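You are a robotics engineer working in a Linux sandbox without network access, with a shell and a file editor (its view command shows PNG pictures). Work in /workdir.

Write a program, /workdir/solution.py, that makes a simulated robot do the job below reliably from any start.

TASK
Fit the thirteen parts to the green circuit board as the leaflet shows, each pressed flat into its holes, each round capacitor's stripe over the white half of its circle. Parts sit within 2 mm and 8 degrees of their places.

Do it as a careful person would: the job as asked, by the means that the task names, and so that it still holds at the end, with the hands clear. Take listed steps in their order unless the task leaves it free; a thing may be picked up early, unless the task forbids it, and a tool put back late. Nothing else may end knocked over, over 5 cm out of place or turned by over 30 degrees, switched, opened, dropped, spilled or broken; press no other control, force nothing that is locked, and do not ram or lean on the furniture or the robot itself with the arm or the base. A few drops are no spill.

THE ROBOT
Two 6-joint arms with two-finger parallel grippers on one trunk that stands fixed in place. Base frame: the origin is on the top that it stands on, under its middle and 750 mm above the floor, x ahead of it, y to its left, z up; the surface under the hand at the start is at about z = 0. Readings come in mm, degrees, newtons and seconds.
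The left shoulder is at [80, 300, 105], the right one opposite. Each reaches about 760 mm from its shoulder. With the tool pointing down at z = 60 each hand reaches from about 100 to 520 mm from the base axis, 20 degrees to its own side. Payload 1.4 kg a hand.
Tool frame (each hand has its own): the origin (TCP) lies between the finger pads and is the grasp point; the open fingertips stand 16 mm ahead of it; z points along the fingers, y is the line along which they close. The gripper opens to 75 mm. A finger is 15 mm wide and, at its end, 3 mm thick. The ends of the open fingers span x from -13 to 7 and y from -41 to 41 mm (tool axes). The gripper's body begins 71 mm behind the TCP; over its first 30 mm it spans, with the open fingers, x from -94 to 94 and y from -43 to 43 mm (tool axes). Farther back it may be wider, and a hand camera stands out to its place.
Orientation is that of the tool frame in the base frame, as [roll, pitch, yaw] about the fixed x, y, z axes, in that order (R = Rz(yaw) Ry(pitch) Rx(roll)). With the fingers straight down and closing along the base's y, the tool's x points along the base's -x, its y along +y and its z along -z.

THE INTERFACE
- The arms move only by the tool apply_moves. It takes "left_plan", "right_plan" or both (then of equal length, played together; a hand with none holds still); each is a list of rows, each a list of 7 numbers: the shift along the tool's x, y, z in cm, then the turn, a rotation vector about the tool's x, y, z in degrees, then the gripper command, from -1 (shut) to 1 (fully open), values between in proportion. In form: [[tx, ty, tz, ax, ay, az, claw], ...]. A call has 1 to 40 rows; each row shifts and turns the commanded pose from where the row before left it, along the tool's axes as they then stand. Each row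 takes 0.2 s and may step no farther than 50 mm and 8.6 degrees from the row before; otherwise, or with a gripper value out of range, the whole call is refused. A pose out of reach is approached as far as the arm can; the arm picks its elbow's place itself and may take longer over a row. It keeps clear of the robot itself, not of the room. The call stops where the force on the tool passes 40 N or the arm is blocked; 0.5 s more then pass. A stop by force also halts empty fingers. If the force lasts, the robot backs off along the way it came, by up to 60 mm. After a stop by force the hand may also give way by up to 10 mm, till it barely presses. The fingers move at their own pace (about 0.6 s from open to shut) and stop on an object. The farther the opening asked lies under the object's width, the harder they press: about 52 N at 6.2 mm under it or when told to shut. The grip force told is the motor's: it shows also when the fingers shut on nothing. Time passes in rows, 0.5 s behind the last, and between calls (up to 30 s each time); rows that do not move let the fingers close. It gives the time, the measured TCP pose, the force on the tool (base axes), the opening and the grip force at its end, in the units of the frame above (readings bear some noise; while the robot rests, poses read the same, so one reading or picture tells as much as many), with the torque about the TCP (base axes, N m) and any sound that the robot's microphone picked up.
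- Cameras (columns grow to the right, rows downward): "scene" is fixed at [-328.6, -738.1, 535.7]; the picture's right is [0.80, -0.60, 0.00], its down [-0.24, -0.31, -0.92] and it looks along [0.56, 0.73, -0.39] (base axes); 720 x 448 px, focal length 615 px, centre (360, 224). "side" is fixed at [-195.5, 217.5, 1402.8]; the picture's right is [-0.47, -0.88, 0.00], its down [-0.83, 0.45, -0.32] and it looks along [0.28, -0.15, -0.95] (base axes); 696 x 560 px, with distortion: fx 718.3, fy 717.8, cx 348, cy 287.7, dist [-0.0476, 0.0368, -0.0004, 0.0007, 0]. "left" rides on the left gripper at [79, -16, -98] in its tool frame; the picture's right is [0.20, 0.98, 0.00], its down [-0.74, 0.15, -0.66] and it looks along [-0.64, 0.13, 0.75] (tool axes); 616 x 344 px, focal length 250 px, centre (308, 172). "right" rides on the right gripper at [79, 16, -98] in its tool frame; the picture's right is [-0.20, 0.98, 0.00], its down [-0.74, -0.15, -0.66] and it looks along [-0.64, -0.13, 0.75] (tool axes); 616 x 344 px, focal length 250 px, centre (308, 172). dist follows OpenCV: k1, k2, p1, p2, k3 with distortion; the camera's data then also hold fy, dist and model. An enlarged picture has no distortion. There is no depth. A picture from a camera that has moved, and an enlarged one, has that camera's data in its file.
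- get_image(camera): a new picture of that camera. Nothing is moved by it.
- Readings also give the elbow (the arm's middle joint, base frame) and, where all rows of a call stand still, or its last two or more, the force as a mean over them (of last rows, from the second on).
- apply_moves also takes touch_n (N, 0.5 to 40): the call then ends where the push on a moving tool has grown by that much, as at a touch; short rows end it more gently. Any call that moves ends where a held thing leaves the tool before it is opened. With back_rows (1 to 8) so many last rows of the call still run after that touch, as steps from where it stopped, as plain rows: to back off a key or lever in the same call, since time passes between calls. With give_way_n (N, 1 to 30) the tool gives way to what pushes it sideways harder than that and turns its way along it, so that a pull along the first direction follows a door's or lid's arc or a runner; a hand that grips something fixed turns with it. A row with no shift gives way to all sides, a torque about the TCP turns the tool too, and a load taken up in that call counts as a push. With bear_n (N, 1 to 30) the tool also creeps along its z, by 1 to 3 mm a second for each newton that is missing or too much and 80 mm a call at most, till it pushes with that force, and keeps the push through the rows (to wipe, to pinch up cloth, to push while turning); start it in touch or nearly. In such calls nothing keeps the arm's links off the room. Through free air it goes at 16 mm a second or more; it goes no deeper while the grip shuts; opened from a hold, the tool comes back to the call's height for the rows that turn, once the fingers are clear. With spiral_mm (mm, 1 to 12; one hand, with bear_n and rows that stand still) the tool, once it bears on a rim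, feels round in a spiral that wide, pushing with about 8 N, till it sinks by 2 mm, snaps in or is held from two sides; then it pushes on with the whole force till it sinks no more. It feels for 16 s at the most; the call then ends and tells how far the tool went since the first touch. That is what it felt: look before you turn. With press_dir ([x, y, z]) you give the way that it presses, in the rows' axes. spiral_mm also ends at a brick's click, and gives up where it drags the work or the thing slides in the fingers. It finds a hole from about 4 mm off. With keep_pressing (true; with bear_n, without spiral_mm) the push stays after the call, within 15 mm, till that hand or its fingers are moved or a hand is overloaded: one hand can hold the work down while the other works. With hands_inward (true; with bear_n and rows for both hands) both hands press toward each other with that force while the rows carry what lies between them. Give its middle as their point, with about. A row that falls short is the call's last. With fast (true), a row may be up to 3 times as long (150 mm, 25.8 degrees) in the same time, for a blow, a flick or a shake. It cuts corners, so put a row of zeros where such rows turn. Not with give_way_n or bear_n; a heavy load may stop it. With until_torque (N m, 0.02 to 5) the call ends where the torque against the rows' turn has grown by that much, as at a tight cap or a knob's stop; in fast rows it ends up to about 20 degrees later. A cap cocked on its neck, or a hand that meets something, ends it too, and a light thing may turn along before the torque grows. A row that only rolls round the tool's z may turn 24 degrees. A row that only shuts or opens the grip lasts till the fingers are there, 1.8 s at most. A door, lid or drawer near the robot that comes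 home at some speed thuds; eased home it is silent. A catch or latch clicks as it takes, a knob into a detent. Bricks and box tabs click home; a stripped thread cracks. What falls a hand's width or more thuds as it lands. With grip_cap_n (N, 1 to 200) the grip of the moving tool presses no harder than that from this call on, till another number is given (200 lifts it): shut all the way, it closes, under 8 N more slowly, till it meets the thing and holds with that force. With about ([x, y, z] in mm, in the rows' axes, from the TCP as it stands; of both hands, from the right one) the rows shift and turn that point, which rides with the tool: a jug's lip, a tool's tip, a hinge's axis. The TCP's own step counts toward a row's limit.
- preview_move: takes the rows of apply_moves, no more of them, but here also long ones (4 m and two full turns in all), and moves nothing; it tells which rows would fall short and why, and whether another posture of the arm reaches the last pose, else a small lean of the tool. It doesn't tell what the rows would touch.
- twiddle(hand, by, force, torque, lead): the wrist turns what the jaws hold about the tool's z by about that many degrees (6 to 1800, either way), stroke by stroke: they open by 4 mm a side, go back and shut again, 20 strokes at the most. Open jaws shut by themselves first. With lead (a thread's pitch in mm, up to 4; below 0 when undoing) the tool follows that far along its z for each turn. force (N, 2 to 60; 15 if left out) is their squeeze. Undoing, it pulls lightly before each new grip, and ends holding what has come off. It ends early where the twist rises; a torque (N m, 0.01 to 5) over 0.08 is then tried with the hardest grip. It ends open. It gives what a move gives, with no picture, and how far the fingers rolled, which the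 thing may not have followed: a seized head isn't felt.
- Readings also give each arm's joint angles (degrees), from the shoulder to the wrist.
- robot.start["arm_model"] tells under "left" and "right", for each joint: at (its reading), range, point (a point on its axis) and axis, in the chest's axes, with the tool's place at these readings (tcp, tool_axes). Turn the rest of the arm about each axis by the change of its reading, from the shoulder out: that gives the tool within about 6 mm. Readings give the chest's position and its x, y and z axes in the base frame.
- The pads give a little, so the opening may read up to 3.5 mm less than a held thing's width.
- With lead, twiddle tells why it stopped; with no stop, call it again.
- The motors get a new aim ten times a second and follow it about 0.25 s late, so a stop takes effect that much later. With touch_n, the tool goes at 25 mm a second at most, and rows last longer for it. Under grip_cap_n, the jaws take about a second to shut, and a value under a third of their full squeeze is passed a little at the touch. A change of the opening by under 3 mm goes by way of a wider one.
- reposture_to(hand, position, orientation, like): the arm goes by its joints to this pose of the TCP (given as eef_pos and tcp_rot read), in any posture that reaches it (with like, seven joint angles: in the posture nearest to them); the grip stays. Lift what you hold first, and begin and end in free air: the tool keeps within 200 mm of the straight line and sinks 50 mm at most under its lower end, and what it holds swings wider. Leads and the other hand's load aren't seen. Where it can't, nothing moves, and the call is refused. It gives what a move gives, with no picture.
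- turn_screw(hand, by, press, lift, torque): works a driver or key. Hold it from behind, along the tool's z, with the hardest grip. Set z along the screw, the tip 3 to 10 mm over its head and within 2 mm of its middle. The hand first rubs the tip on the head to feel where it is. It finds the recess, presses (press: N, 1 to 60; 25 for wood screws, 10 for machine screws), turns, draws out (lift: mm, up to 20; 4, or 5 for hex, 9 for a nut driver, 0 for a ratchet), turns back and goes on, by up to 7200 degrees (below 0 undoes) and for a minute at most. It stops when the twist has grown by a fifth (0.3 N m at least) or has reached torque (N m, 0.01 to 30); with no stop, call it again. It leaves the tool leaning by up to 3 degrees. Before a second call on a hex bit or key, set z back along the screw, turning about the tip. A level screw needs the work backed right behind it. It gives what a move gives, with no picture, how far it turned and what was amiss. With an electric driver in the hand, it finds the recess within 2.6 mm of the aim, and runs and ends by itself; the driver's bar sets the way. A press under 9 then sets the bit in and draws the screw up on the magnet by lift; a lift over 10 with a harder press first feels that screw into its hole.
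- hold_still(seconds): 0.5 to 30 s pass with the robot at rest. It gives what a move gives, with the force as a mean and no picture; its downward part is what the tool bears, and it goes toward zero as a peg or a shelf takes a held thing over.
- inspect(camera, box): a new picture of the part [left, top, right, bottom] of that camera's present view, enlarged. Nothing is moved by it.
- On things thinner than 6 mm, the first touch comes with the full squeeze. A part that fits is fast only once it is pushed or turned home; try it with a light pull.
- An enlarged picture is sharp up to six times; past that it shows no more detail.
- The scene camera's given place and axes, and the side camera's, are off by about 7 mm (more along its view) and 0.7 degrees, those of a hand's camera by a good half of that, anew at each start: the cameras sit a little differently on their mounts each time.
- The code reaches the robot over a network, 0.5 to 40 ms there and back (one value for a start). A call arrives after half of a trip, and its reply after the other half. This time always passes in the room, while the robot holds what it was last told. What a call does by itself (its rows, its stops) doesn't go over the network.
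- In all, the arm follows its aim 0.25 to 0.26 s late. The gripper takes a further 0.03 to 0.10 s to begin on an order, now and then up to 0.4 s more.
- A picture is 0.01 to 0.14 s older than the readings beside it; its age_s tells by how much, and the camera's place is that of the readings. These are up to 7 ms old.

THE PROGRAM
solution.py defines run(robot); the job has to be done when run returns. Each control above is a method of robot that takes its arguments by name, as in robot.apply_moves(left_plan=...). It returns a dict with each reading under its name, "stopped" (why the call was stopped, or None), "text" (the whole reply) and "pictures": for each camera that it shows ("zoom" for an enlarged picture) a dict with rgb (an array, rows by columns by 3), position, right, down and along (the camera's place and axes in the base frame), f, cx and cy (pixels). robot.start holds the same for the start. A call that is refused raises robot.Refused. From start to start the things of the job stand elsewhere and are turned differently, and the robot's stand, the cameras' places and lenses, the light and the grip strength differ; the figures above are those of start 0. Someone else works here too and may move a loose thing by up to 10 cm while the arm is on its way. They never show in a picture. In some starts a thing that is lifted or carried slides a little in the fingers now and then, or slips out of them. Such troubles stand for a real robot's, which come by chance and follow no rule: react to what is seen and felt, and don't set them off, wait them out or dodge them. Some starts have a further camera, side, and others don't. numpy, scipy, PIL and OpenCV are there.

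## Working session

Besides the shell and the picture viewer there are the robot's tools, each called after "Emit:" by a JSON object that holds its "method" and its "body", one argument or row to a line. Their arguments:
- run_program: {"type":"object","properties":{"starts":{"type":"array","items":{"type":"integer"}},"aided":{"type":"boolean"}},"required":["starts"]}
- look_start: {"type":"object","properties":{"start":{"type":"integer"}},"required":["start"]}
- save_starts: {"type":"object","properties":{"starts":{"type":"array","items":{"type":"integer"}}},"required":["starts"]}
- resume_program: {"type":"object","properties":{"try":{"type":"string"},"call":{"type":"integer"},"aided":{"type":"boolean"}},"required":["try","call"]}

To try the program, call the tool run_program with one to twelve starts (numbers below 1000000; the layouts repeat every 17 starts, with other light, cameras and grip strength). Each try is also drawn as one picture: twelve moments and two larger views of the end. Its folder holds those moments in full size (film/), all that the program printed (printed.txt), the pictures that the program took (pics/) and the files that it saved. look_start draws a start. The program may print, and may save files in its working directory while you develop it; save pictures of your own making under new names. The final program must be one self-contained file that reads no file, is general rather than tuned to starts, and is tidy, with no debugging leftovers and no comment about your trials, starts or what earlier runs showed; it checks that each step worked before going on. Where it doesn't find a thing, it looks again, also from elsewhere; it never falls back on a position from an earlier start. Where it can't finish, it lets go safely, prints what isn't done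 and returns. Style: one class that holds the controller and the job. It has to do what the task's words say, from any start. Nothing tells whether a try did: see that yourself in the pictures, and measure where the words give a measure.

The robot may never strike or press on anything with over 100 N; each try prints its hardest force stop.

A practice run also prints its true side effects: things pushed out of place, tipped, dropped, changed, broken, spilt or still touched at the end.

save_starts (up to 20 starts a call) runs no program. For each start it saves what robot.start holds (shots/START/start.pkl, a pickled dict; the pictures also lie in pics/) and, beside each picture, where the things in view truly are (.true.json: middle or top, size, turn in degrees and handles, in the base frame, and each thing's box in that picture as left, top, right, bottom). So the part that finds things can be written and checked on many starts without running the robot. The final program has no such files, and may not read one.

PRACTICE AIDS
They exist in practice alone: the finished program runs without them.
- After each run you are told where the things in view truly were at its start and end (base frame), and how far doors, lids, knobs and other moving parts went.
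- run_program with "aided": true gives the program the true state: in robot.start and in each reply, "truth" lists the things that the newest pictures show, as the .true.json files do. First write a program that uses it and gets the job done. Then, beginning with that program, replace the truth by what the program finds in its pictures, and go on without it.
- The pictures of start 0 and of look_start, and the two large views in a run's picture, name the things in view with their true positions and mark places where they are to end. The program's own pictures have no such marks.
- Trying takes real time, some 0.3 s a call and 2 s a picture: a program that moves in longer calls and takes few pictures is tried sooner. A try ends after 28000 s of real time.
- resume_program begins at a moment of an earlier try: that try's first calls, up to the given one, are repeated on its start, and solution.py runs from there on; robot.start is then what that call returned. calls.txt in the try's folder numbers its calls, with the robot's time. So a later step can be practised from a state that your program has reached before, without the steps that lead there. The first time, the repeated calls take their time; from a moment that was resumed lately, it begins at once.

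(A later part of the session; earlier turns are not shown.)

View /workdir/runs/002_start1/pics/000_scene.png

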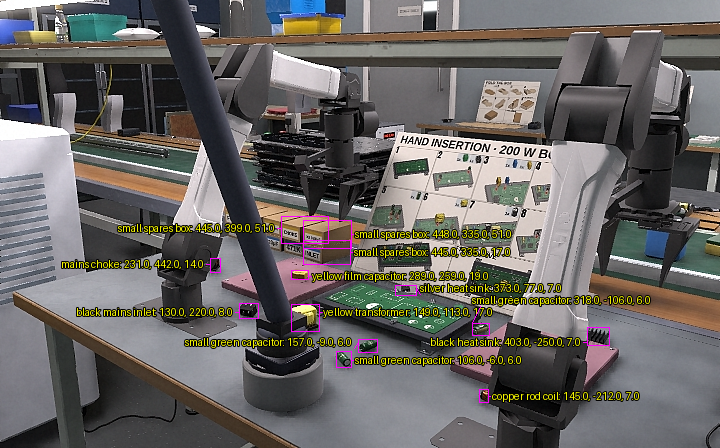

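View /workdir/runs/002_start1/pics/000_side.png

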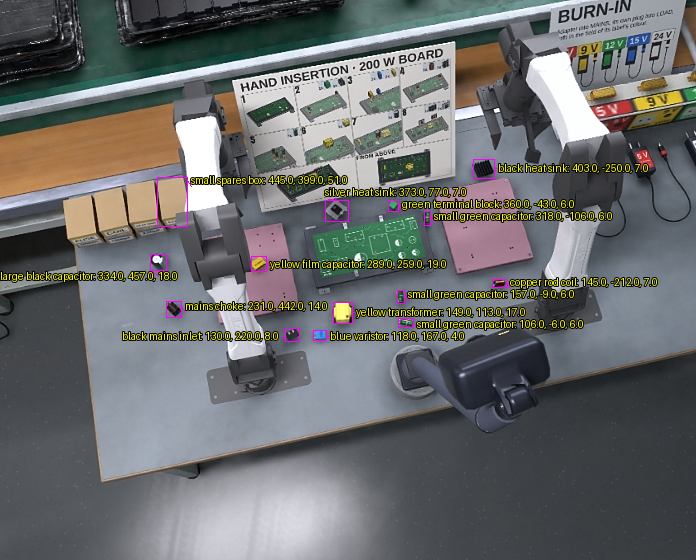

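```bash
cd /workdir; python3 -c "
import json,pickle,os
from collections import defaultdict
D=defaultdict(list)
for s in range(17):
    if not os.path.exists(f'shots/{s}/start.pkl'): continue
    d=json.load(open(f'shots/{s}/pics/000_scene.true.json'))
    for x in d['things']: D[x['name']].append((s,x))
for k,v in D.items():
    print(k)
    for s,x in v: print('  ',s,x['centre'],x['size'],x.get('yaw'),x.get('tilt'),x.get('foot_top_z'),[k for k in x if k not in ('name','centre','size','yaw','tilt','foot_top_z','box')])
" | grep -v '^$' | head -260
```

```text
black mains inlet
   0 [102.0, 91.0, 8.0] [16.0, 24.0, 20.0] -80.0 19 [-4.0, 19.0] []
   1 [130.0, 220.0, 8.0] [16.0, 24.0, 20.0] 17.0 19 [-4.0, 19.0] []
   2 [175.0, 190.0, 8.0] [16.0, 24.0, 20.0] -130.0 19 [-4.0, 19.0] []
   3 [222.0, 277.0, 8.0] [16.0, 24.0, 20.0] -111.0 19 [-4.0, 19.0] []
   4 [82.0, 627.0, 8.0] [16.0, 24.0, 20.0] -133.0 19 [-4.0, 19.0] []
   5 [335.0, 479.0, 20.0] [16.0, 24.0, 20.0] -173.0 0 [10.0, 30.0] []
   7 [88.0, -13.0, 8.0] [16.0, 24.0, 20.0] 130.0 19 [-4.0, 19.0] []
   8 [137.0, 632.0, 8.0] [16.0, 24.0, 20.0] 164.0 19 [-4.0, 19.0] []
   9 [79.0, 103.0, 8.0] [16.0, 24.0, 20.0] -166.0 19 [-4.0, 19.0] []
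   11 [238.0, 512.0, 8.0] [16.0, 24.0, 20.0] 37.0 19 [-4.0, 19.0] []
   12 [170.0, 122.0, 8.0] [16.0, 24.0, 20.0] 178.0 19 [-4.0, 19.0] []
   13 [204.0, 323.0, 8.0] [16.0, 24.0, 20.0] 130.0 19 [-4.0, 19.0] []
   14 [241.0, 196.0, 8.0] [16.0, 24.0, 20.0] -8.0 19 [-4.0, 19.0] []
   15 [379.0, 374.0, 8.0] [16.0, 24.0, 20.0] -127.0 90 [0.0, 16.0] []
   16 [99.0, 682.0, 8.0] [16.0, 24.0, 20.0] 103.0 19 [-4.0, 19.0] []
yellow film capacitor
   0 [99.0, 155.0, 5.0] [10.0, 26.0, 24.0] -158.0 90 [0.0, 10.0] []
   1 [289.0, 259.0, 19.0] [10.0, 26.0, 24.0] -145.0 90 [14.0, 24.0] []
   2 [149.0, 37.0, 5.0] [10.0, 26.0, 24.0] -178.0 90 [0.0, 10.0] []
   3 [374.0, 252.0, 5.0] [10.0, 26.0, 24.0] 157.0 90 [0.0, 10.0] []
   4 [320.0, 818.0, 5.0] [10.0, 26.0, 24.0] 108.0 90 [0.0, 10.0] []
   5 [288.0, 328.0, 5.0] [10.0, 26.0, 24.0] 91.0 90 [0.0, 10.0] []
   7 [145.0, 179.0, 5.0] [10.0, 26.0, 24.0] -111.0 90 [0.0, 10.0] []
   8 [208.0, 751.0, 5.0] [10.0, 26.0, 24.0] 27.0 90 [0.0, 10.0] []
   9 [347.0, 284.0, 19.0] [10.0, 26.0, 24.0] 141.0 90 [14.0, 24.0] []
   11 [129.0, 125.0, 5.0] [10.0, 26.0, 24.0] 91.0 90 [0.0, 10.0] []
   12 [173.0, 40.0, 5.0] [10.0, 26.0, 24.0] 93.0 90 [0.0, 10.0] []
   13 [419.0, 213.0, 5.0] [10.0, 26.0, 24.0] 115.0 90 [0.0, 10.0] []
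   14 [52.0, 99.0, 5.0] [10.0, 26.0, 24.0] -138.0 90 [0.0, 10.0] []
   15 [347.0, 468.0, 5.0] [10.0, 26.0, 24.0] 1.0 90 [0.0, 10.0] []
   16 [295.0, 766.0, 14.0] [10.0, 26.0, 24.0] -83.0 126 [0.0, 29.0] []
blue varistor
   0 [369.0, -25.0, 4.0] [8.0, 18.0, 24.0] -114.0 90 [0.0, 8.0] []
   1 [118.0, 167.0, 4.0] [8.0, 18.0, 24.0] -98.0 90 [0.0, 8.0] []
   2 [339.0, 540.0, 4.0] [8.0, 18.0, 24.0] -155.0 90 [0.0, 8.0] []
   3 [313.0, 417.0, 18.0] [8.0, 18.0, 24.0] 91.0 90 [14.0, 22.0] []
   4 [145.0, 747.0, 4.0] [8.0, 18.0, 24.0] 81.0 90 [0.0, 8.0] []
   5 [169.0, 265.0, 4.0] [8.0, 18.0, 24.0] 117.0 90 [0.0, 8.0] []
   7 [38.0, 166.0, 4.0] [8.0, 18.0, 24.0] 163.0 90 [0.0, 8.0] []
   8 [353.0, 368.0, 4.0] [8.0, 18.0, 24.0] -102.0 90 [0.0, 8.0] []
   9 [194.0, 379.0, 4.0] [8.0, 18.0, 24.0] 155.0 90 [0.0, 8.0] []
   11 [368.0, 233.0, 4.0] [8.0, 18.0, 24.0] -146.0 90 [0.0, 8.0] []
   12 [184.0, 430.0, 4.0] [8.0, 18.0, 24.0] -115.0 90 [0.0, 8.0] []
   13 [336.0, 370.0, 4.0] [8.0, 18.0, 24.0] -133.0 90 [0.0, 8.0] []
   14 [435.0, 61.0, 4.0] [8.0, 18.0, 24.0] -84.0 90 [0.0, 8.0] []
   15 [170.0, 389.0, 4.0] [8.0, 18.0, 24.0] -60.0 90 [0.0, 8.0] []
   16 [201.0, 784.0, 4.0] [8.0, 18.0, 24.0] -97.0 90 [0.0, 8.0] []
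mains choke
   0 [331.0, 337.0, 14.0] [24.0, 18.0, 28.0] -103.0 0 [0.0, 28.0] []
   1 [231.0, 442.0, 14.0] [24.0, 18.0, 28.0] 34.0 0 [0.0, 28.0] []
   2 [241.0, 522.0, 14.0] [24.0, 18.0, 28.0] 36.0 0 [0.0, 28.0] []
   3 [279.0, 539.0, 14.0] [24.0, 18.0, 28.0] 66.0 0 [0.0, 28.0] []
   4 [301.0, 786.0, 12.0] [24.0, 18.0, 28.0] 168.0 90 [0.0, 24.0] []
   5 [195.0, 210.0, 14.0] [24.0, 18.0, 28.0] 109.0 0 [0.0, 28.0] []
   7 [169.0, 91.0, 14.0] [24.0, 18.0, 28.0] 61.0 0 [0.0, 28.0] []
   8 [119.0, 583.0, 14.0] [24.0, 18.0, 28.0] -88.0 0 [0.0, 28.0] []
   9 [170.0, 136.0, 14.0] [24.0, 18.0, 28.0] -97.0 0 [0.0, 28.0] []
   11 [233.0, 273.0, 12.0] [24.0, 18.0, 28.0] 71.0 90 [0.0, 24.0] []
   12 [136.0, -38.0, 14.0] [24.0, 18.0, 28.0] 25.0 0 [0.0, 28.0] []
   13 [114.0, -16.0, 14.0] [24.0, 18.0, 28.0] 156.0 0 [0.0, 28.0] []
   14 [298.0, 214.0, 14.0] [24.0, 18.0, 28.0] -12.0 0 [0.0, 28.0] []
   15 [119.0, 193.0, 14.0] [24.0, 18.0, 28.0] -133.0 0 [0.0, 28.0] []
   16 [35.0, 740.0, 14.0] [24.0, 18.0, 28.0] -11.0 0 [0.0, 28.0] []
large black capacitor
   0 [173.0, 55.0, 18.0] [25.0, 25.0, 37.0] -27.0 0 [0.0, 37.0] []
   1 [334.0, 457.0, 18.0] [25.0, 25.0, 37.0] 60.0 0 [0.0, 37.0] []
   2 [167.0, 263.0, 13.0] [25.0, 25.0, 37.0] -2.0 90 [-3.0, 28.0] []
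   3 [140.0, 141.0, 18.0] [25.0, 25.0, 37.0] -15.0 0 [0.0, 37.0] []
   4 [87.0, 781.0, 18.0] [25.0, 25.0, 37.0] -8.0 0 [0.0, 37.0] []
   5 [110.0, 399.0, 18.0] [25.0, 25.0, 37.0] 30.0 0 [0.0, 37.0] []
   7 [128.0, 376.0, 18.0] [25.0, 25.0, 37.0] 104.0 0 [0.0, 37.0] []
   8 [115.0, 385.0, 18.0] [25.0, 25.0, 37.0] 12.0 0 [0.0, 37.0] []
   9 [135.0, 45.0, 18.0] [25.0, 25.0, 37.0] 64.0 0 [0.0, 37.0] []
   11 [331.0, 473.0, 18.0] [25.0, 25.0, 37.0] 170.0 0 [0.0, 37.0] []
   12 [26.0, 166.0, 18.0] [25.0, 25.0, 37.0] -123.0 0 [0.0, 37.0] []
   13 [151.0, 204.0, 12.0] [25.0, 25.0, 37.0] -91.0 90 [-5.0, 30.0] []
   14 [164.0, 38.0, 18.0] [25.0, 25.0, 37.0] -58.0 0 [0.0, 37.0] []
   15 [150.0, 146.0, 18.0] [25.0, 25.0, 37.0] -3.0 0 [0.0, 37.0] []
   16 [258.0, 839.0, 18.0] [25.0, 25.0, 37.0] 159.0 0 [0.0, 37.0] []
silver heat sink
   0 [112.0, 9.0, 7.0] [36.0, 14.0, 37.0] 173.0 90 [0.0, 14.0] []
   1 [373.0, 77.0, 7.0] [36.0, 14.0, 37.0] -52.0 90 [0.0, 14.0] []
   2 [157.0, 340.0, 7.0] [36.0, 14.0, 37.0] -118.0 90 [0.0, 14.0] []
   3 [120.0, 429.0, 7.0] [36.0, 14.0, 37.0] -154.0 90 [0.0, 14.0] []
   4 [368.0, 567.0, 7.0] [36.0, 14.0, 37.0] -48.0 90 [0.0, 14.0] []
   5 [196.0, 545.0, 7.0] [36.0, 14.0, 37.0] -138.0 90 [0.0, 14.0] []
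   7 [365.0, 147.0, 8.0] [36.0, 14.0, 37.0] 55.0 98 [-1.0, 18.0] []
   8 [268.0, 608.0, 21.0] [36.0, 14.0, 37.0] -21.0 90 [14.0, 28.0] []
   9 [149.0, 275.0, 7.0] [36.0, 14.0, 37.0] -72.0 90 [0.0, 14.0] []
   11 [369.0, 282.0, 10.0] [36.0, 14.0, 37.0] -71.0 90 [-4.0, 25.0] []
   12 [305.0, 420.0, 7.0] [36.0, 14.0, 37.0] -60.0 90 [0.0, 14.0] []
   13 [159.0, 266.0, 10.0] [36.0, 14.0, 37.0] 52.0 89 [-4.0, 24.0] []
   14 [266.0, 40.0, 21.0] [36.0, 14.0, 37.0] 62.0 90 [14.0, 28.0] []
   15 [180.0, 94.0, 7.0] [36.0, 14.0, 37.0] 156.0 90 [0.0, 14.0] []
   16 [161.0, 543.0, 7.0] [36.0, 14.0, 37.0] 44.0 90 [0.0, 14.0] []
yellow transformer
   0 [338.0, 73.0, 21.0] [36.0, 38.0, 34.0] 179.0 17 [-1.0, 43.0] []
   1 [149.0, 113.0, 17.0] [36.0, 38.0, 34.0] -10.0 0 [0.0, 35.0] []
   2 [70.0, 483.0, 17.0] [36.0, 38.0, 34.0] -121.0 0 [0.0, 35.0] []
   3 [269.0, 274.0, 20.0] [36.0, 38.0, 34.0] 91.0 22 [-3.0, 44.0] []
   4 [339.0, 633.0, 27.0] [36.0, 38.0, 34.0] 180.0 0 [10.0, 44.0] []
   5 [133.0, 198.0, 17.0] [36.0, 38.0, 34.0] 174.0 0 [0.0, 35.0] []
   7 [347.0, 396.0, 17.0] [36.0, 38.0, 34.0] -134.0 0 [0.0, 35.0] []
   8 [313.0, 697.0, 17.0] [36.0, 38.0, 34.0] -156.0 0 [0.0, 35.0] []
   9 [242.0, 440.0, 17.0] [36.0, 38.0, 34.0] -64.0 0 [0.0, 35.0] []
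   11 [362.0, 71.0, 17.0] [36.0, 38.0, 34.0] 94.0 0 [0.0, 35.0] []
   12 [121.0, 190.0, 17.0] [36.0, 38.0, 34.0] 51.0 0 [0.0, 35.0] []
   13 [105.0, 83.0, 17.0] [36.0, 38.0, 34.0] -108.0 0 [0.0, 35.0] []
   14 [76.0, -108.0, 17.0] [36.0, 38.0, 34.0] -136.0 0 [0.0, 35.0] []
   15 [339.0, 233.0, 27.0] [36.0, 38.0, 34.0] 180.0 0 [10.0, 44.0] []
   16 [145.0, 467.0, 17.0] [36.0, 38.0, 34.0] 91.0 0 [0.0, 35.0] []
black heat sink
   0 [177.0, -85.0, 7.0] [36.0, 14.0, 37.0] 135.0 90 [0.0, 14.0] []
   1 [403.0, -250.0, 7.0] [36.0, 14.0, 37.0] -84.0 90 [0.0, 14.0] []
   2 [342.0, -208.0, 10.0] [36.0, 14.0, 37.0] 92.0 89 [-4.0, 25.0] []
   3 [249.0, -224.0, 7.0] [36.0, 14.0, 37.0] 11.0 90 [0.0, 14.0] []
   4 [132.0, 470.0, 7.0] [36.0, 14.0, 37.0] 51.0 90 [0.0, 14.0] []
   5 [386.0, -147.0, 11.0] [36.0, 14.0, 37.0] -139.0 85 [-5.0, 27.0] []
   7 [147.0, -57.0, 7.0] [36.0, 14.0, 37.0] -71.0 90 [0.0, 14.0] []
   9 [303.0, -114.0, 18.0] [36.0, 14.0, 37.0] 21.0 97 [9.0, 27.0] []
   11 [279.0, -20.0, 14.0] [36.0, 14.0, 37.0] 180.0 55 [-3.0, 30.0] []
   12 [111.0, 74.0, 7.0] [36.0, 14.0, 37.0] -7.0 90 [0.0, 14.0] []
   13 [177.0, -4.0, 7.0] [36.0, 14.0, 37.0] 49.0 90 [0.0, 14.0] []
   14 [231.0, -302.0, 18.0] [36.0, 14.0, 37.0] 0.0 15 [-2.0, 37.0] []
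   15 [426.0, -286.0, 7.0] [36.0, 14.0, 37.0] -90.0 90 [0.0, 14.0] []
   16 [290.0, 52.0, 7.0] [36.0, 14.0, 37.0] -168.0 90 [0.0, 14.0] []
green terminal block
   0 [201.0, -139.0, 8.0] [12.0, 16.0, 20.0] 62.0 27 [-4.0, 21.0] []
   1 [360.0, -43.0, 6.0] [12.0, 16.0, 20.0] 132.0 90 [0.0, 12.0] []
   2 [355.0, -6.0, 6.0] [12.0, 16.0, 20.0] 106.0 90 [0.0, 12.0] []
   3 [322.0, -23.0, 6.0] [12.0, 16.0, 20.0] -7.0 90 [0.0, 12.0] []
   4 [427.0, 49.0, 6.0] [12.0, 16.0, 20.0] 116.0 90 [0.0, 12.0] []
   5 [153.0, -158.0, 6.0] [12.0, 16.0, 20.0] 71.0 90 [0.0, 12.0] []
   7 [7.0, -160.0, 6.0] [12.0, 16.0, 20.0] 121.0 90 [0.0, 12.0] []
   8 [153.0, -55.0, 6.0] [12.0, 16.0, 20.0] 54.0 90 [0.0, 12.0] []
   9 [358.0, -181.0, 20.0] [12.0, 16.0, 20.0] 145.0 0 [10.0, 30.0] []
   11 [233.0, -278.0, 6.0] [12.0, 16.0, 20.0] -54.0 90 [0.0, 12.0] []
   12 [199.0, -62.0, 9.0] [12.0, 16.0, 20.0] -67.0 10 [-1.0, 20.0] []
   13 [92.0, -110.0, 6.0] [12.0, 16.0, 20.0] -157.0 90 [0.0, 12.0] []
   14 [127.0, -499.0, 6.0] [12.0, 16.0, 20.0] 164.0 90 [0.0, 12.0] []
   15 [495.0, -226.0, 6.0] [12.0, 16.0, 20.0] 13.0 90 [0.0, 12.0] []
   16 [365.0, 299.0, 10.0] [12.0, 16.0, 20.0] -176.0 180 [0.0, 20.0] []
copper rod coil
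   0 [345.0, -215.0, 7.0] [13.0, 13.0, 26.0] -133.0 90 [0.0, 13.0] []
   1 [145.0, -212.0, 7.0] [13.0, 13.0, 26.0] 174.0 90 [-1.0, 14.0] []
   2 [188.0, 45.0, 7.0] [13.0, 13.0, 26.0] 98.0 90 [0.0, 13.0] []
   3 [143.0, 48.0, 7.0] [13.0, 13.0, 26.0] -126.0 90 [0.0, 13.0] []
   4 [185.0, 403.0, 7.0] [13.0, 13.0, 26.0] -52.0 90 [0.0, 13.0] []
   5 [208.0, -166.0, 7.0] [13.0, 13.0, 26.0] -86.0 90 [-1.0, 15.0] []
   7 [296.0, -340.0, 7.0] [13.0, 13.0, 26.0] 42.0 90 [0.0, 13.0] []
   8 [495.0, 7.0, 7.0] [13.0, 13.0, 26.0] 84.0 90 [0.0, 13.0] []
   9 [222.0, -172.0, 23.0] [13.0, 13.0, 26.0] -180.0 3 [10.0, 37.0] []
   11 [68.0, -39.0, 7.0] [13.0, 13.0, 26.0] -122.0 90 [0.0, 13.0] []
   12 [392.0, -247.0, 7.0] [13.0, 13.0, 26.0] -125.0 90 [0.0, 13.0] []
   13 [221.0, -159.0, 7.0] [13.0, 13.0, 26.0] 106.0 90 [-1.0, 14.0] []
   14 [272.0, -372.0, 23.0] [13.0, 13.0, 26.0] 18.0 4 [9.0, 37.0] []
   15 [149.0, -234.0, 7.0] [13.0, 13.0, 26.0] 0.0 90 [0.0, 13.0] []
   16 [408.0, 159.0, 7.0] [13.0, 13.0, 26.0] -170.0 90 [0.0, 13.0] []
small green capacitor
   0 [374.0, -186.0, 6.0] [13.0, 13.0, 30.0] -131.0 90 [0.0, 13.0] []
   0 [412.0, -289.0, 6.0] [13.0, 13.0, 30.0] 53.0 90 [0.0, 13.0] []
   0 [421.0, -360.0, 6.0] [13.0, 13.0, 30.0] 65.0 90 [0.0, 13.0] []
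   1 [106.0, -6.0, 6.0] [13.0, 13.0, 30.0] 156.0 90 [0.0, 13.0] []
   1 [318.0, -106.0, 6.0] [13.0, 13.0, 30.0] 75.0 90 [0.0, 13.0] []
   1 [157.0, -9.0, 6.0] [13.0, 13.0, 30.0] -99.0 90 [0.0, 13.0] []
   2 [103.0, -79.0, 6.0] [13.0, 13.0, 30.0] -171.0 90 [0.0, 13.0] []
   2 [146.0, -210.0, 6.0] [13.0, 13.0, 30.0] -84.0 90 [0.0, 13.0] []
   2 [260.0, -274.0, 6.0] [13.0, 13.0, 30.0] 175.0 90 [0.0, 13.0] []
   3 [157.0, -245.0, 6.0] [13.0, 13.0, 30.0] 165.0 90 [0.0, 13.0] []
   3 [142.0, -26.0, 6.0] [13.0, 13.0, 30.0] 4.0 90 [0.0, 13.0] []
   3 [383.0, -237.0, 6.0] [13.0, 13.0, 30.0] -77.0 90 [0.0, 13.0] []
   4 [436.0, 191.0, 6.0] [13.0, 13.0, 30.0] -18.0 90 [0.0, 13.0] []
   4 [266.0, 23.0, 6.0] [13.0, 13.0, 30.0] 91.0 90 [-2.0, 15.0] []
   4 [216.0, 15.0, 6.0] [13.0, 13.0, 30.0] -165.0 90 [0.0, 13.0] []
   5 [261.0, -246.0, 6.0] [13.0, 13.0, 30.0] -120.0 90 [0.0, 13.0] []
   5 [218.0, 38.0, 6.0] [13.0, 13.0, 30.0] 137.0 90 [0.0, 13.0] []
   5 [119.0, 90.0, 6.0] [13.0, 13.0, 30.0] 12.0 90 [0.0, 13.0] []
   7 [481.0, -214.0, 6.0] [13.0, 13.0, 30.0] 95.0 90 [0.0, 13.0] []
   7 [178.0, -71.0, 6.0] [13.0, 13.0, 30.0] -162.0 90 [-2.0, 15.0] []
   7 [186.0, -159.0, 25.0] [13.0, 13.0, 30.0] 46.0 0 [10.0, 40.0] []
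   8 [448.0, 80.0, 6.0] [13.0, 13.0, 30.0] 38.0 90 [0.0, 13.0] []
   8 [22.0, 99.0, 6.0] [13.0, 13.0, 30.0] -71.0 90 [0.0, 13.0] []
   9 [231.0, -374.0, 6.0] [13.0, 13.0, 30.0] 159.0 90 [0.0, 13.0] []
   9 [182.0, 45.0, 6.0] [13.0, 13.0, 30.0] 154.0 90 [0.0, 13.0] []
   9 [142.0, -57.0, 6.0] [13.0, 13.0, 30.0] -28.0 90 [0.0, 13.0] []
   11 [257.0, -115.0, 20.0] [13.0, 13.0, 30.0] -171.0 90 [14.0, 27.0] []
   11 [168.0, 168.0, 6.0] [13.0, 13.0, 30.0] -160.0 90 [0.0, 13.0] []
   11 [112.0, -212.0, 6.0] [13.0, 13.0, 30.0] -71.0 90 [0.0, 13.0] []
   12 [188.0, -177.0, 25.0] [13.0, 13.0, 30.0] -37.0 1 [10.0, 40.0] []
   12 [397.0, -317.0, 6.0] [13.0, 13.0, 30.0] -179.0 90 [0.0, 13.0] []
   12 [100.0, -161.0, 6.0] [13.0, 13.0, 30.0] -93.0 90 [0.0, 13.0] []
   13 [430.0, -292.0, 6.0] [13.0, 13.0, 30.0] -104.0 90 [0.0, 13.0] []
   13 [98.0, -170.0, 6.0] [13.0, 13.0, 30.0] 116.0 90 [0.0, 13.0] []
   13 [251.0, -347.0, 20.0] [13.0, 13.0, 30.0] -29.0 90 [13.0, 28.0] []
   14 [165.0, -271.0, 6.0] [13.0, 13.0, 30.0] -180.0 90 [0.0, 13.0] []
   14 [147.0, -201.0, 6.0] [13.0, 13.0, 30.0] 48.0 90 [0.0, 13.0] []
   14 [149.0, -132.0, 6.0] [13.0, 13.0, 30.0] 121.0 90 [0.0, 13.0] []
   15 [273.0, -120.0, 6.0] [13.0, 13.0, 30.0] 122.0 90 [-2.0, 15.0] []
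   15 [124.0, -69.0, 6.0] [13.0, 13.0, 30.0] -156.0 90 [0.0, 13.0] []
   15 [113.0, 47.0, 6.0] [13.0, 13.0, 30.0] -114.0 90 [0.0, 13.0] []
   16 [215.0, 204.0, 20.0] [13.0, 13.0, 30.0] -2.0 90 [14.0, 27.0] []
   16 [418.0, 46.0, 6.0] [13.0, 13.0, 30.0] 161.0 90 [0.0, 13.0] []
   16 [42.0, 157.0, 6.0] [13.0, 13.0, 30.0] 151.0 90 [0.0, 13.0] []
small spares box
   0 [445.0, 299.0, 51.0] [58.0, 86.0, 34.0] -91.0 0 [34.0, 68.0] []
   0 [448.0, 235.0, 51.0] [58.0, 86.0, 34.0] -90.0 0 [34.0, 68.0] []
   0 [451.0, 363.0, 51.0] [58.0, 86.0, 34.0] -92.0 0 [34.0, 68.0] []
   1 [448.0, 335.0, 51.0] [58.0, 86.0, 34.0] -90.0 0 [34.0, 68.0] []
   1 [445.0, 335.0, 17.0] [58.0, 86.0, 34.0] -92.0 0 [0.0, 34.0] []
   1 [445.0, 399.0, 51.0] [58.0, 86.0, 34.0] -91.0 0 [34.0, 68.0] []
   3 [448.0, 435.0, 51.0] [58.0, 86.0, 34.0] -90.0 0 [34.0, 68.0] []
   7 [448.0, 335.0, 51.0] [58.0, 86.0, 34.0] -90.0 0 [34.0, 68.0] []
   7 [445.0, 335.0, 17.0] [58.0, 86.0, 34.0] -92.0 0 [0.0, 34.0] []
   7 [445.0, 399.0, 51.0] [58.0, 86.0, 34.0] -91.0 0 [34.0, 68.0] []
   9 [448.0, 335.0, 51.0] [58.0, 86.0, 34.0] -90.0 0 [34.0, 68.0] []
   9 [445.0, 335.0, 17.0] [58.0, 86.0, 34.0] -92.0 0 [0.0, 34.0] []
   9 [445.0, 399.0, 51.0] [58.0, 86.0, 34.0] -91.0 0 [34.0, 68.0] []
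   11 [448.0, 435.0, 51.0] [58.0, 86.0, 34.0] -90.0 0 [34.0, 68.0] []
   12 [448.0, 335.0, 51.0] [58.0, 86.0, 34.0] -90.0 0 [34.0, 68.0] []
   12 [445.0, 335.0, 17.0] [58.0, 86.0, 34.0] -92.0 0 [0.0, 34.0] []
   12 [445.0, 399.0, 51.0] [58.0, 86.0, 34.0] -91.0 0 [34.0, 68.0] []
   13 [448.0, 285.0, 51.0] [58.0, 86.0, 34.0] -90.0 0 [34.0, 68.0] []
   13 [445.0, 349.0, 51.0] [58.0, 86.0, 34.0] -91.0 0 [34.0, 68.0] []
   13 [445.0, 285.0, 17.0] [58.0, 86.0, 34.0] -92.0 0 [0.0, 34.0] []
   14 [448.0, 327.0, 51.0] [58.0, 86.0, 34.0] -88.0 0 [34.0, 68.0] []
   14 [451.0, 263.0, 51.0] [58.0, 86.0, 34.0] -92.0 0 [34.0, 68.0] []
   14 [445.0, 327.0, 17.0] [58.0, 86.0, 34.0] -90.0 0 [0.0, 34.0] []
   15 [448.0, 335.0, 51.0] [58.0, 86.0, 34.0] -90.0 0 [34.0, 68.0] []
   15 [445.0, 335.0, 17.0] [58.0, 86.0, 34.0] -92.0 0 [0.0, 34.0] []
   15 [445.0, 399.0, 51.0] [58.0, 86.0, 34.0] -91.0 0 [34.0, 68.0] []
yellow-label wall adapter
   2 [346.0, -354.0, 13.0] [36.0, 26.0, 93.0] -94.0 90 [0.0, 26.0] []
   3 [346.0, -354.0, 13.0] [36.0, 26.0, 93.0] -94.0 90 [0.0, 26.0] []
   5 [346.0, -304.0, 13.0] [36.0, 26.0, 93.0] -94.0 90 [0.0, 26.0] []
   8 [346.0, -154.0, 13.0] [36.0, 26.0, 93.0] -94.0 90 [0.0, 26.0] []
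   11 [346.0, -354.0, 13.0] [36.0, 26.0, 93.0] -94.0 90 [0.0, 26.0] []
leaflet
   2 [482.0, 157.0, 133.0] [420.0, 193.0, 265.0] -90.0 0 [0.0, 265.0] []
   5 [506.0, 190.0, 133.0] [420.0, 193.0, 265.0] -90.0 0 [0.0, 265.0] []
   8 [503.0, 338.0, 133.0] [420.0, 193.0, 265.0] -89.0 0 [0.0, 265.0] []
   11 [507.0, 176.0, 133.0] [420.0, 193.0, 265.0] -89.0 0 [0.0, 265.0] []
   16 [508.0, 470.0, 133.0] [420.0, 193.0, 265.0] -91.0 0 [0.0, 265.0] []
yellow-ring barrel plug
   2 [352.0, -413.0, 6.0] [11.0, 11.0, 45.0] -94.0 90 [0.0, 11.0] []
   3 [352.0, -413.0, 6.0] [11.0, 11.0, 45.0] -94.0 90 [0.0, 11.0] []
   4 [352.0, -113.0, 6.0] [11.0, 11.0, 45.0] -94.0 90 [0.0, 11.0] []
   5 [352.0, -363.0, 6.0] [11.0, 11.0, 45.0] -94.0 90 [0.0, 11.0] []
   8 [352.0, -213.0, 6.0] [11.0, 11.0, 45.0] -94.0 90 [0.0, 11.0] []
   16 [352.0, -113.0, 6.0] [11.0, 11.0, 45.0] -94.0 90 [0.0, 11.0] []
red-label wall adapter
   4 [346.0, -189.0, 13.0] [36.0, 26.0, 93.0] -87.0 90 [0.0, 26.0] []
   8 [346.0, -289.0, 13.0] [36.0, 26.0, 93.0] -87.0 90 [0.0, 26.0] []
   16 [346.0, -189.0, 13.0] [36.0, 26.0, 93.0] -87.0 90 [0.0, 26.0] []
burn-in chart
   4 [609.0, -180.0, 94.0] [300.0, 148.0, 187.0] -90.0 0 [0.0, 187.0] []
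   8 [609.0, -280.0, 94.0] [300.0, 148.0, 187.0] -90.0 0 [0.0, 187.0] []
```

```bash
cd /workdir; python3 -c "
import pickle,os,cv2,numpy as np
ims=[]
for s in range(17):
    if not os.path.exists(f'shots/{s}/start.pkl'): continue
    d=pickle.load(open(f'shots/{s}/start.pkl','rb'))
    print(s,[(k,v['rgb'].shape,v['f'],np.round(v['position'])) for k,v in d['pictures'].items()])
    im=d['pictures']['side']['rgb'][:,:,::-1].copy()
    im=cv2.resize(im,(600,480),interpolation=cv2.INTER_AREA); cv2.putText(im,str(s),(5,25),0,1,(0,255,255),2)
    ims.append(im)
while len(ims)%3: ims.append(ims[0]*0)
rows=[np.hstack(ims[i:i+3]) for i in range(0,len(ims),3)]
os.makedirs('tmp',exist_ok=True)
cv2.imwrite('tmp/a.png',np.vstack(rows[:3]));cv2.imwrite('tmp/b.png',np.vstack(rows[3:]))
"
```

```text
0 [('scene', (448, 720, 3), 615.4, array([-329., -738.,  536.])), ('right', (344, 616, 3), 250.0, array([ 319., -278.,  224.])), ('left', (344, 616, 3), 250.0, array([321., 279., 224.])), ('side', (560, 696, 3), 718.3, array([-196.,  218., 1403.]))]
1 [('scene', (448, 720, 3), 615.4, array([-496., -526.,  406.])), ('right', (344, 616, 3), 250.0, array([ 321., -279.,  223.])), ('left', (344, 616, 3), 250.0, array([320., 277., 214.])), ('side', (560, 696, 3), 718.3, array([-228.,  188., 1393.]))]
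2 [('scene', (448, 720, 3), 595.4, array([-286., -716.,  395.])), ('right', (344, 616, 3), 250.0, array([ 321., -278.,  222.])), ('left', (344, 616, 3), 250.0, array([319., 278., 243.])), ('side', (560, 696, 3), 718.3, array([-268.,  -90., 1416.]))]
3 [('scene', (448, 720, 3), 601.5, array([ 256., -784.,  336.])), ('right', (344, 616, 3), 250.0, array([ 320., -280.,  222.])), ('left', (344, 616, 3), 250.0, array([319., 279., 223.])), ('side', (560, 696, 3), 541.1, array([ -78.,  -30., 1071.]))]
4 [('scene', (448, 720, 3), 594.9, array([-313., 1142.,  595.])), ('right', (344, 616, 3), 250.0, array([ 322., -279.,  222.])), ('left', (344, 616, 3), 250.0, array([309., 204., 226.])), ('side', (560, 696, 3), 718.3, array([-327.,  492., 1501.]))]
5 [('scene', (448, 720, 3), 542.7, array([305., 992., 557.])), ('right', (344, 616, 3), 250.0, array([ 321., -278.,  223.])), ('left', (344, 616, 3), 250.0, array([322., 277., 227.])), ('side', (560, 696, 3), 718.3, array([-196.,  378., 1408.]))]
7 [('scene', (448, 720, 3), 615.4, array([-384., -610.,  466.])), ('right', (344, 616, 3), 250.0, array([ 321., -278.,  223.])), ('left', (344, 616, 3), 250.0, array([319., 278., 222.])), ('side', (560, 696, 3), 581.1, array([ -33.,  324., 1004.]))]
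8 [('scene', (448, 720, 3), 615.4, array([-337., 1064.,  440.])), ('right', (344, 616, 3), 250.0, array([ 318., -278.,  229.])), ('left', (344, 616, 3), 250.0, array([320., 279., 228.])), ('side', (560, 696, 3), 626.1, array([ 298.,  278., 1542.]))]
9 [('scene', (448, 720, 3), 615.4, array([-367.,  784.,  425.])), ('right', (344, 616, 3), 250.0, array([ 322., -282.,  221.])), ('left', (344, 616, 3), 250.0, array([320., 277., 212.])), ('side', (560, 696, 3), 605.9, array([ -32.,  182., 1079.]))]
11 [('scene', (448, 720, 3), 582.8, array([419., 944., 520.])), ('right', (344, 616, 3), 250.0, array([ 322., -279.,  222.])), ('left', (344, 616, 3), 250.0, array([319., 277., 213.])), ('side', (560, 696, 3), 718.3, array([-327., -128., 1369.]))]
12 [('scene', (448, 720, 3), 590.5, array([ 403., -825.,  383.])), ('right', (344, 616, 3), 250.0, array([ 321., -278.,  223.])), ('left', (344, 616, 3), 250.0, array([320., 277., 214.])), ('side', (560, 696, 3), 627.5, array([-200.,  130., 1059.]))]
13 [('scene', (448, 720, 3), 615.4, array([-344., 1059.,  663.])), ('right', (344, 616, 3), 250.0, array([ 321., -278.,  224.])), ('left', (344, 616, 3), 250.0, array([322., 278., 209.])), ('side', (560, 696, 3), 718.3, array([-210., -340., 1332.]))]
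14 [('scene', (448, 720, 3), 615.4, array([  -60., -1339.,   450.])), ('right', (344, 616, 3), 250.0, array([ 319., -279.,  225.])), ('left', (344, 616, 3), 250.0, array([320., 277., 228.])), ('side', (560, 696, 3), 584.2, array([   9.,  157., 1059.]))]
15 [('scene', (448, 720, 3), 587.3, array([ 295., -834.,  328.])), ('right', (344, 616, 3), 250.0, array([ 322., -278.,  221.])), ('left', (344, 616, 3), 250.0, array([320., 278., 211.])), ('side', (560, 696, 3), 718.3, array([-202., -694., 1131.]))]
16 [('scene', (448, 720, 3), 615.4, array([-302., 1270.,  385.])), ('right', (344, 616, 3), 250.0, array([ 321., -277.,  222.])), ('left', (344, 616, 3), 250.0, array([319., 279., 214.])), ('side', (560, 696, 3), 718.3, array([-259.,  422., 1567.]))]
```

View /workdir/tmp/a.png

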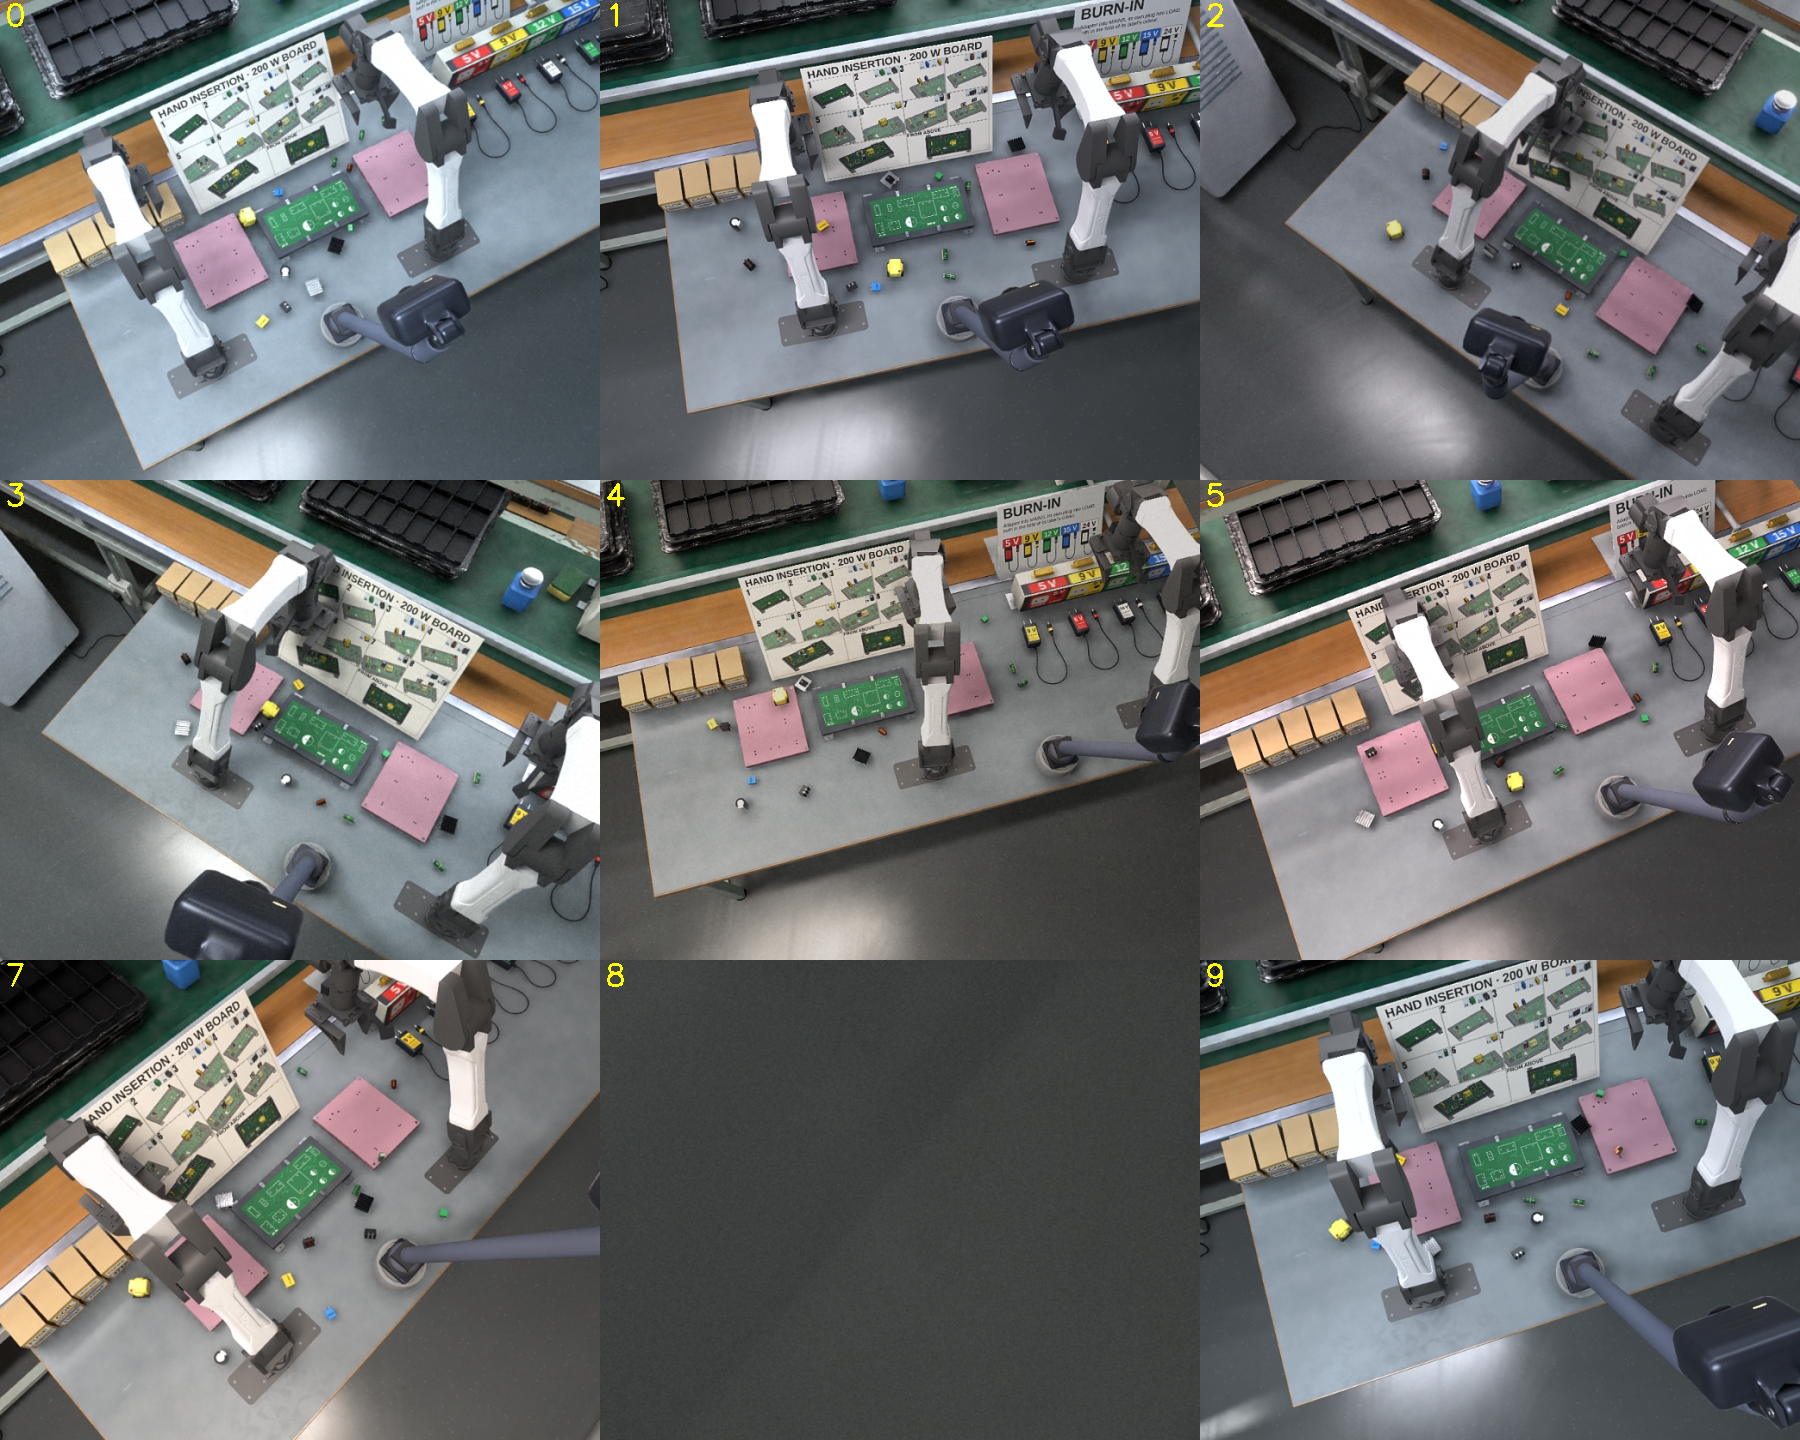

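View /workdir/tmp/b.png

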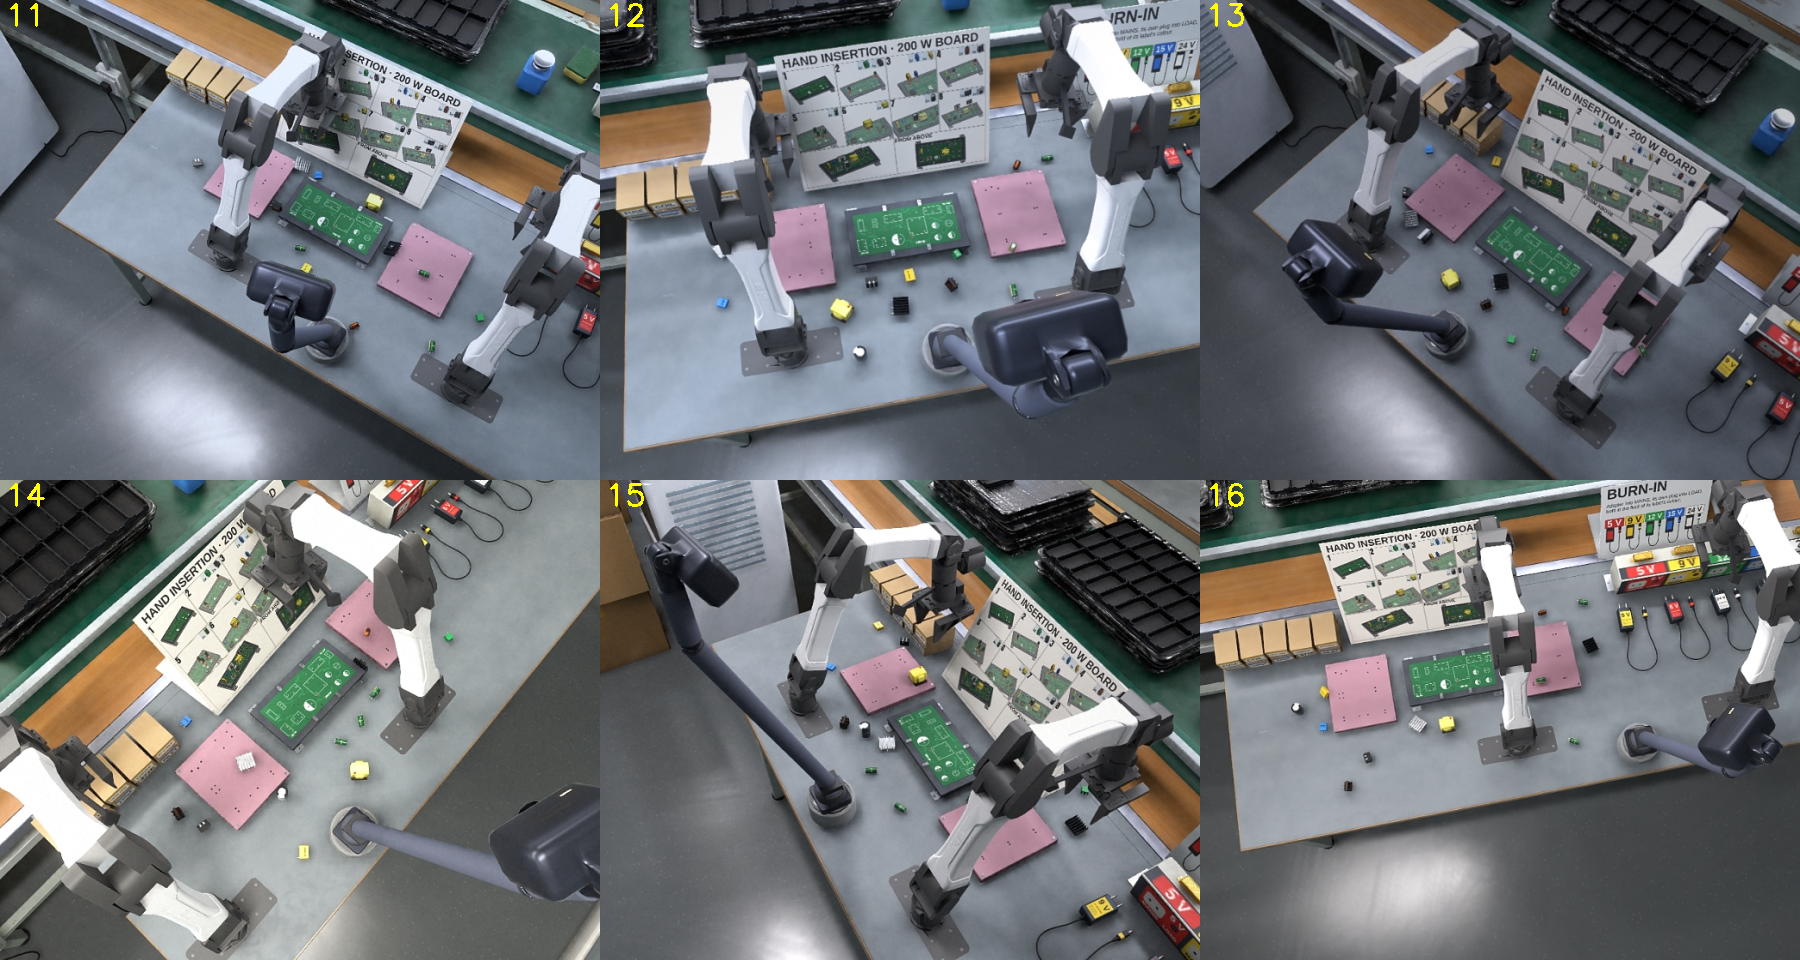

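```bash
cd /workdir; cat > solution.py <<'EOF'
import numpy as np, time
def run(robot):
    print(robot.start.keys())
    print(robot.start.get('truth'))
    print([m for m in dir(robot) if not m.startswith('_')])
    for box in ([170,35,410,250],[175,110,295,215],[270,40,390,140],[215,170,335,250],[300,120,410,200],[300,195,430,305],[200,240,320,370],[270,300,390,390]):
        r=robot.inspect(camera='side',box=box)
        print(r['text'],{k:(v['rgb'].shape,{a:b for a,b in v.items() if a!='rgb'}) for k,v in r['pictures'].items()})
    r=robot.apply_moves(left_plan=[[0,0,-1,0,0,0,1]]*5)
    print(r['text'],r.keys(),r['pictures'].keys())
    print(r.get('truth'))
    r=robot.get_image(camera='left')
    print(r['text'],r.keys(),r['pictures'].keys())
    r=robot.preview_move(left_plan=[[0,0,-50,0,0,0,1]])
    print(r)
EOF
```

```text
(no output)
```

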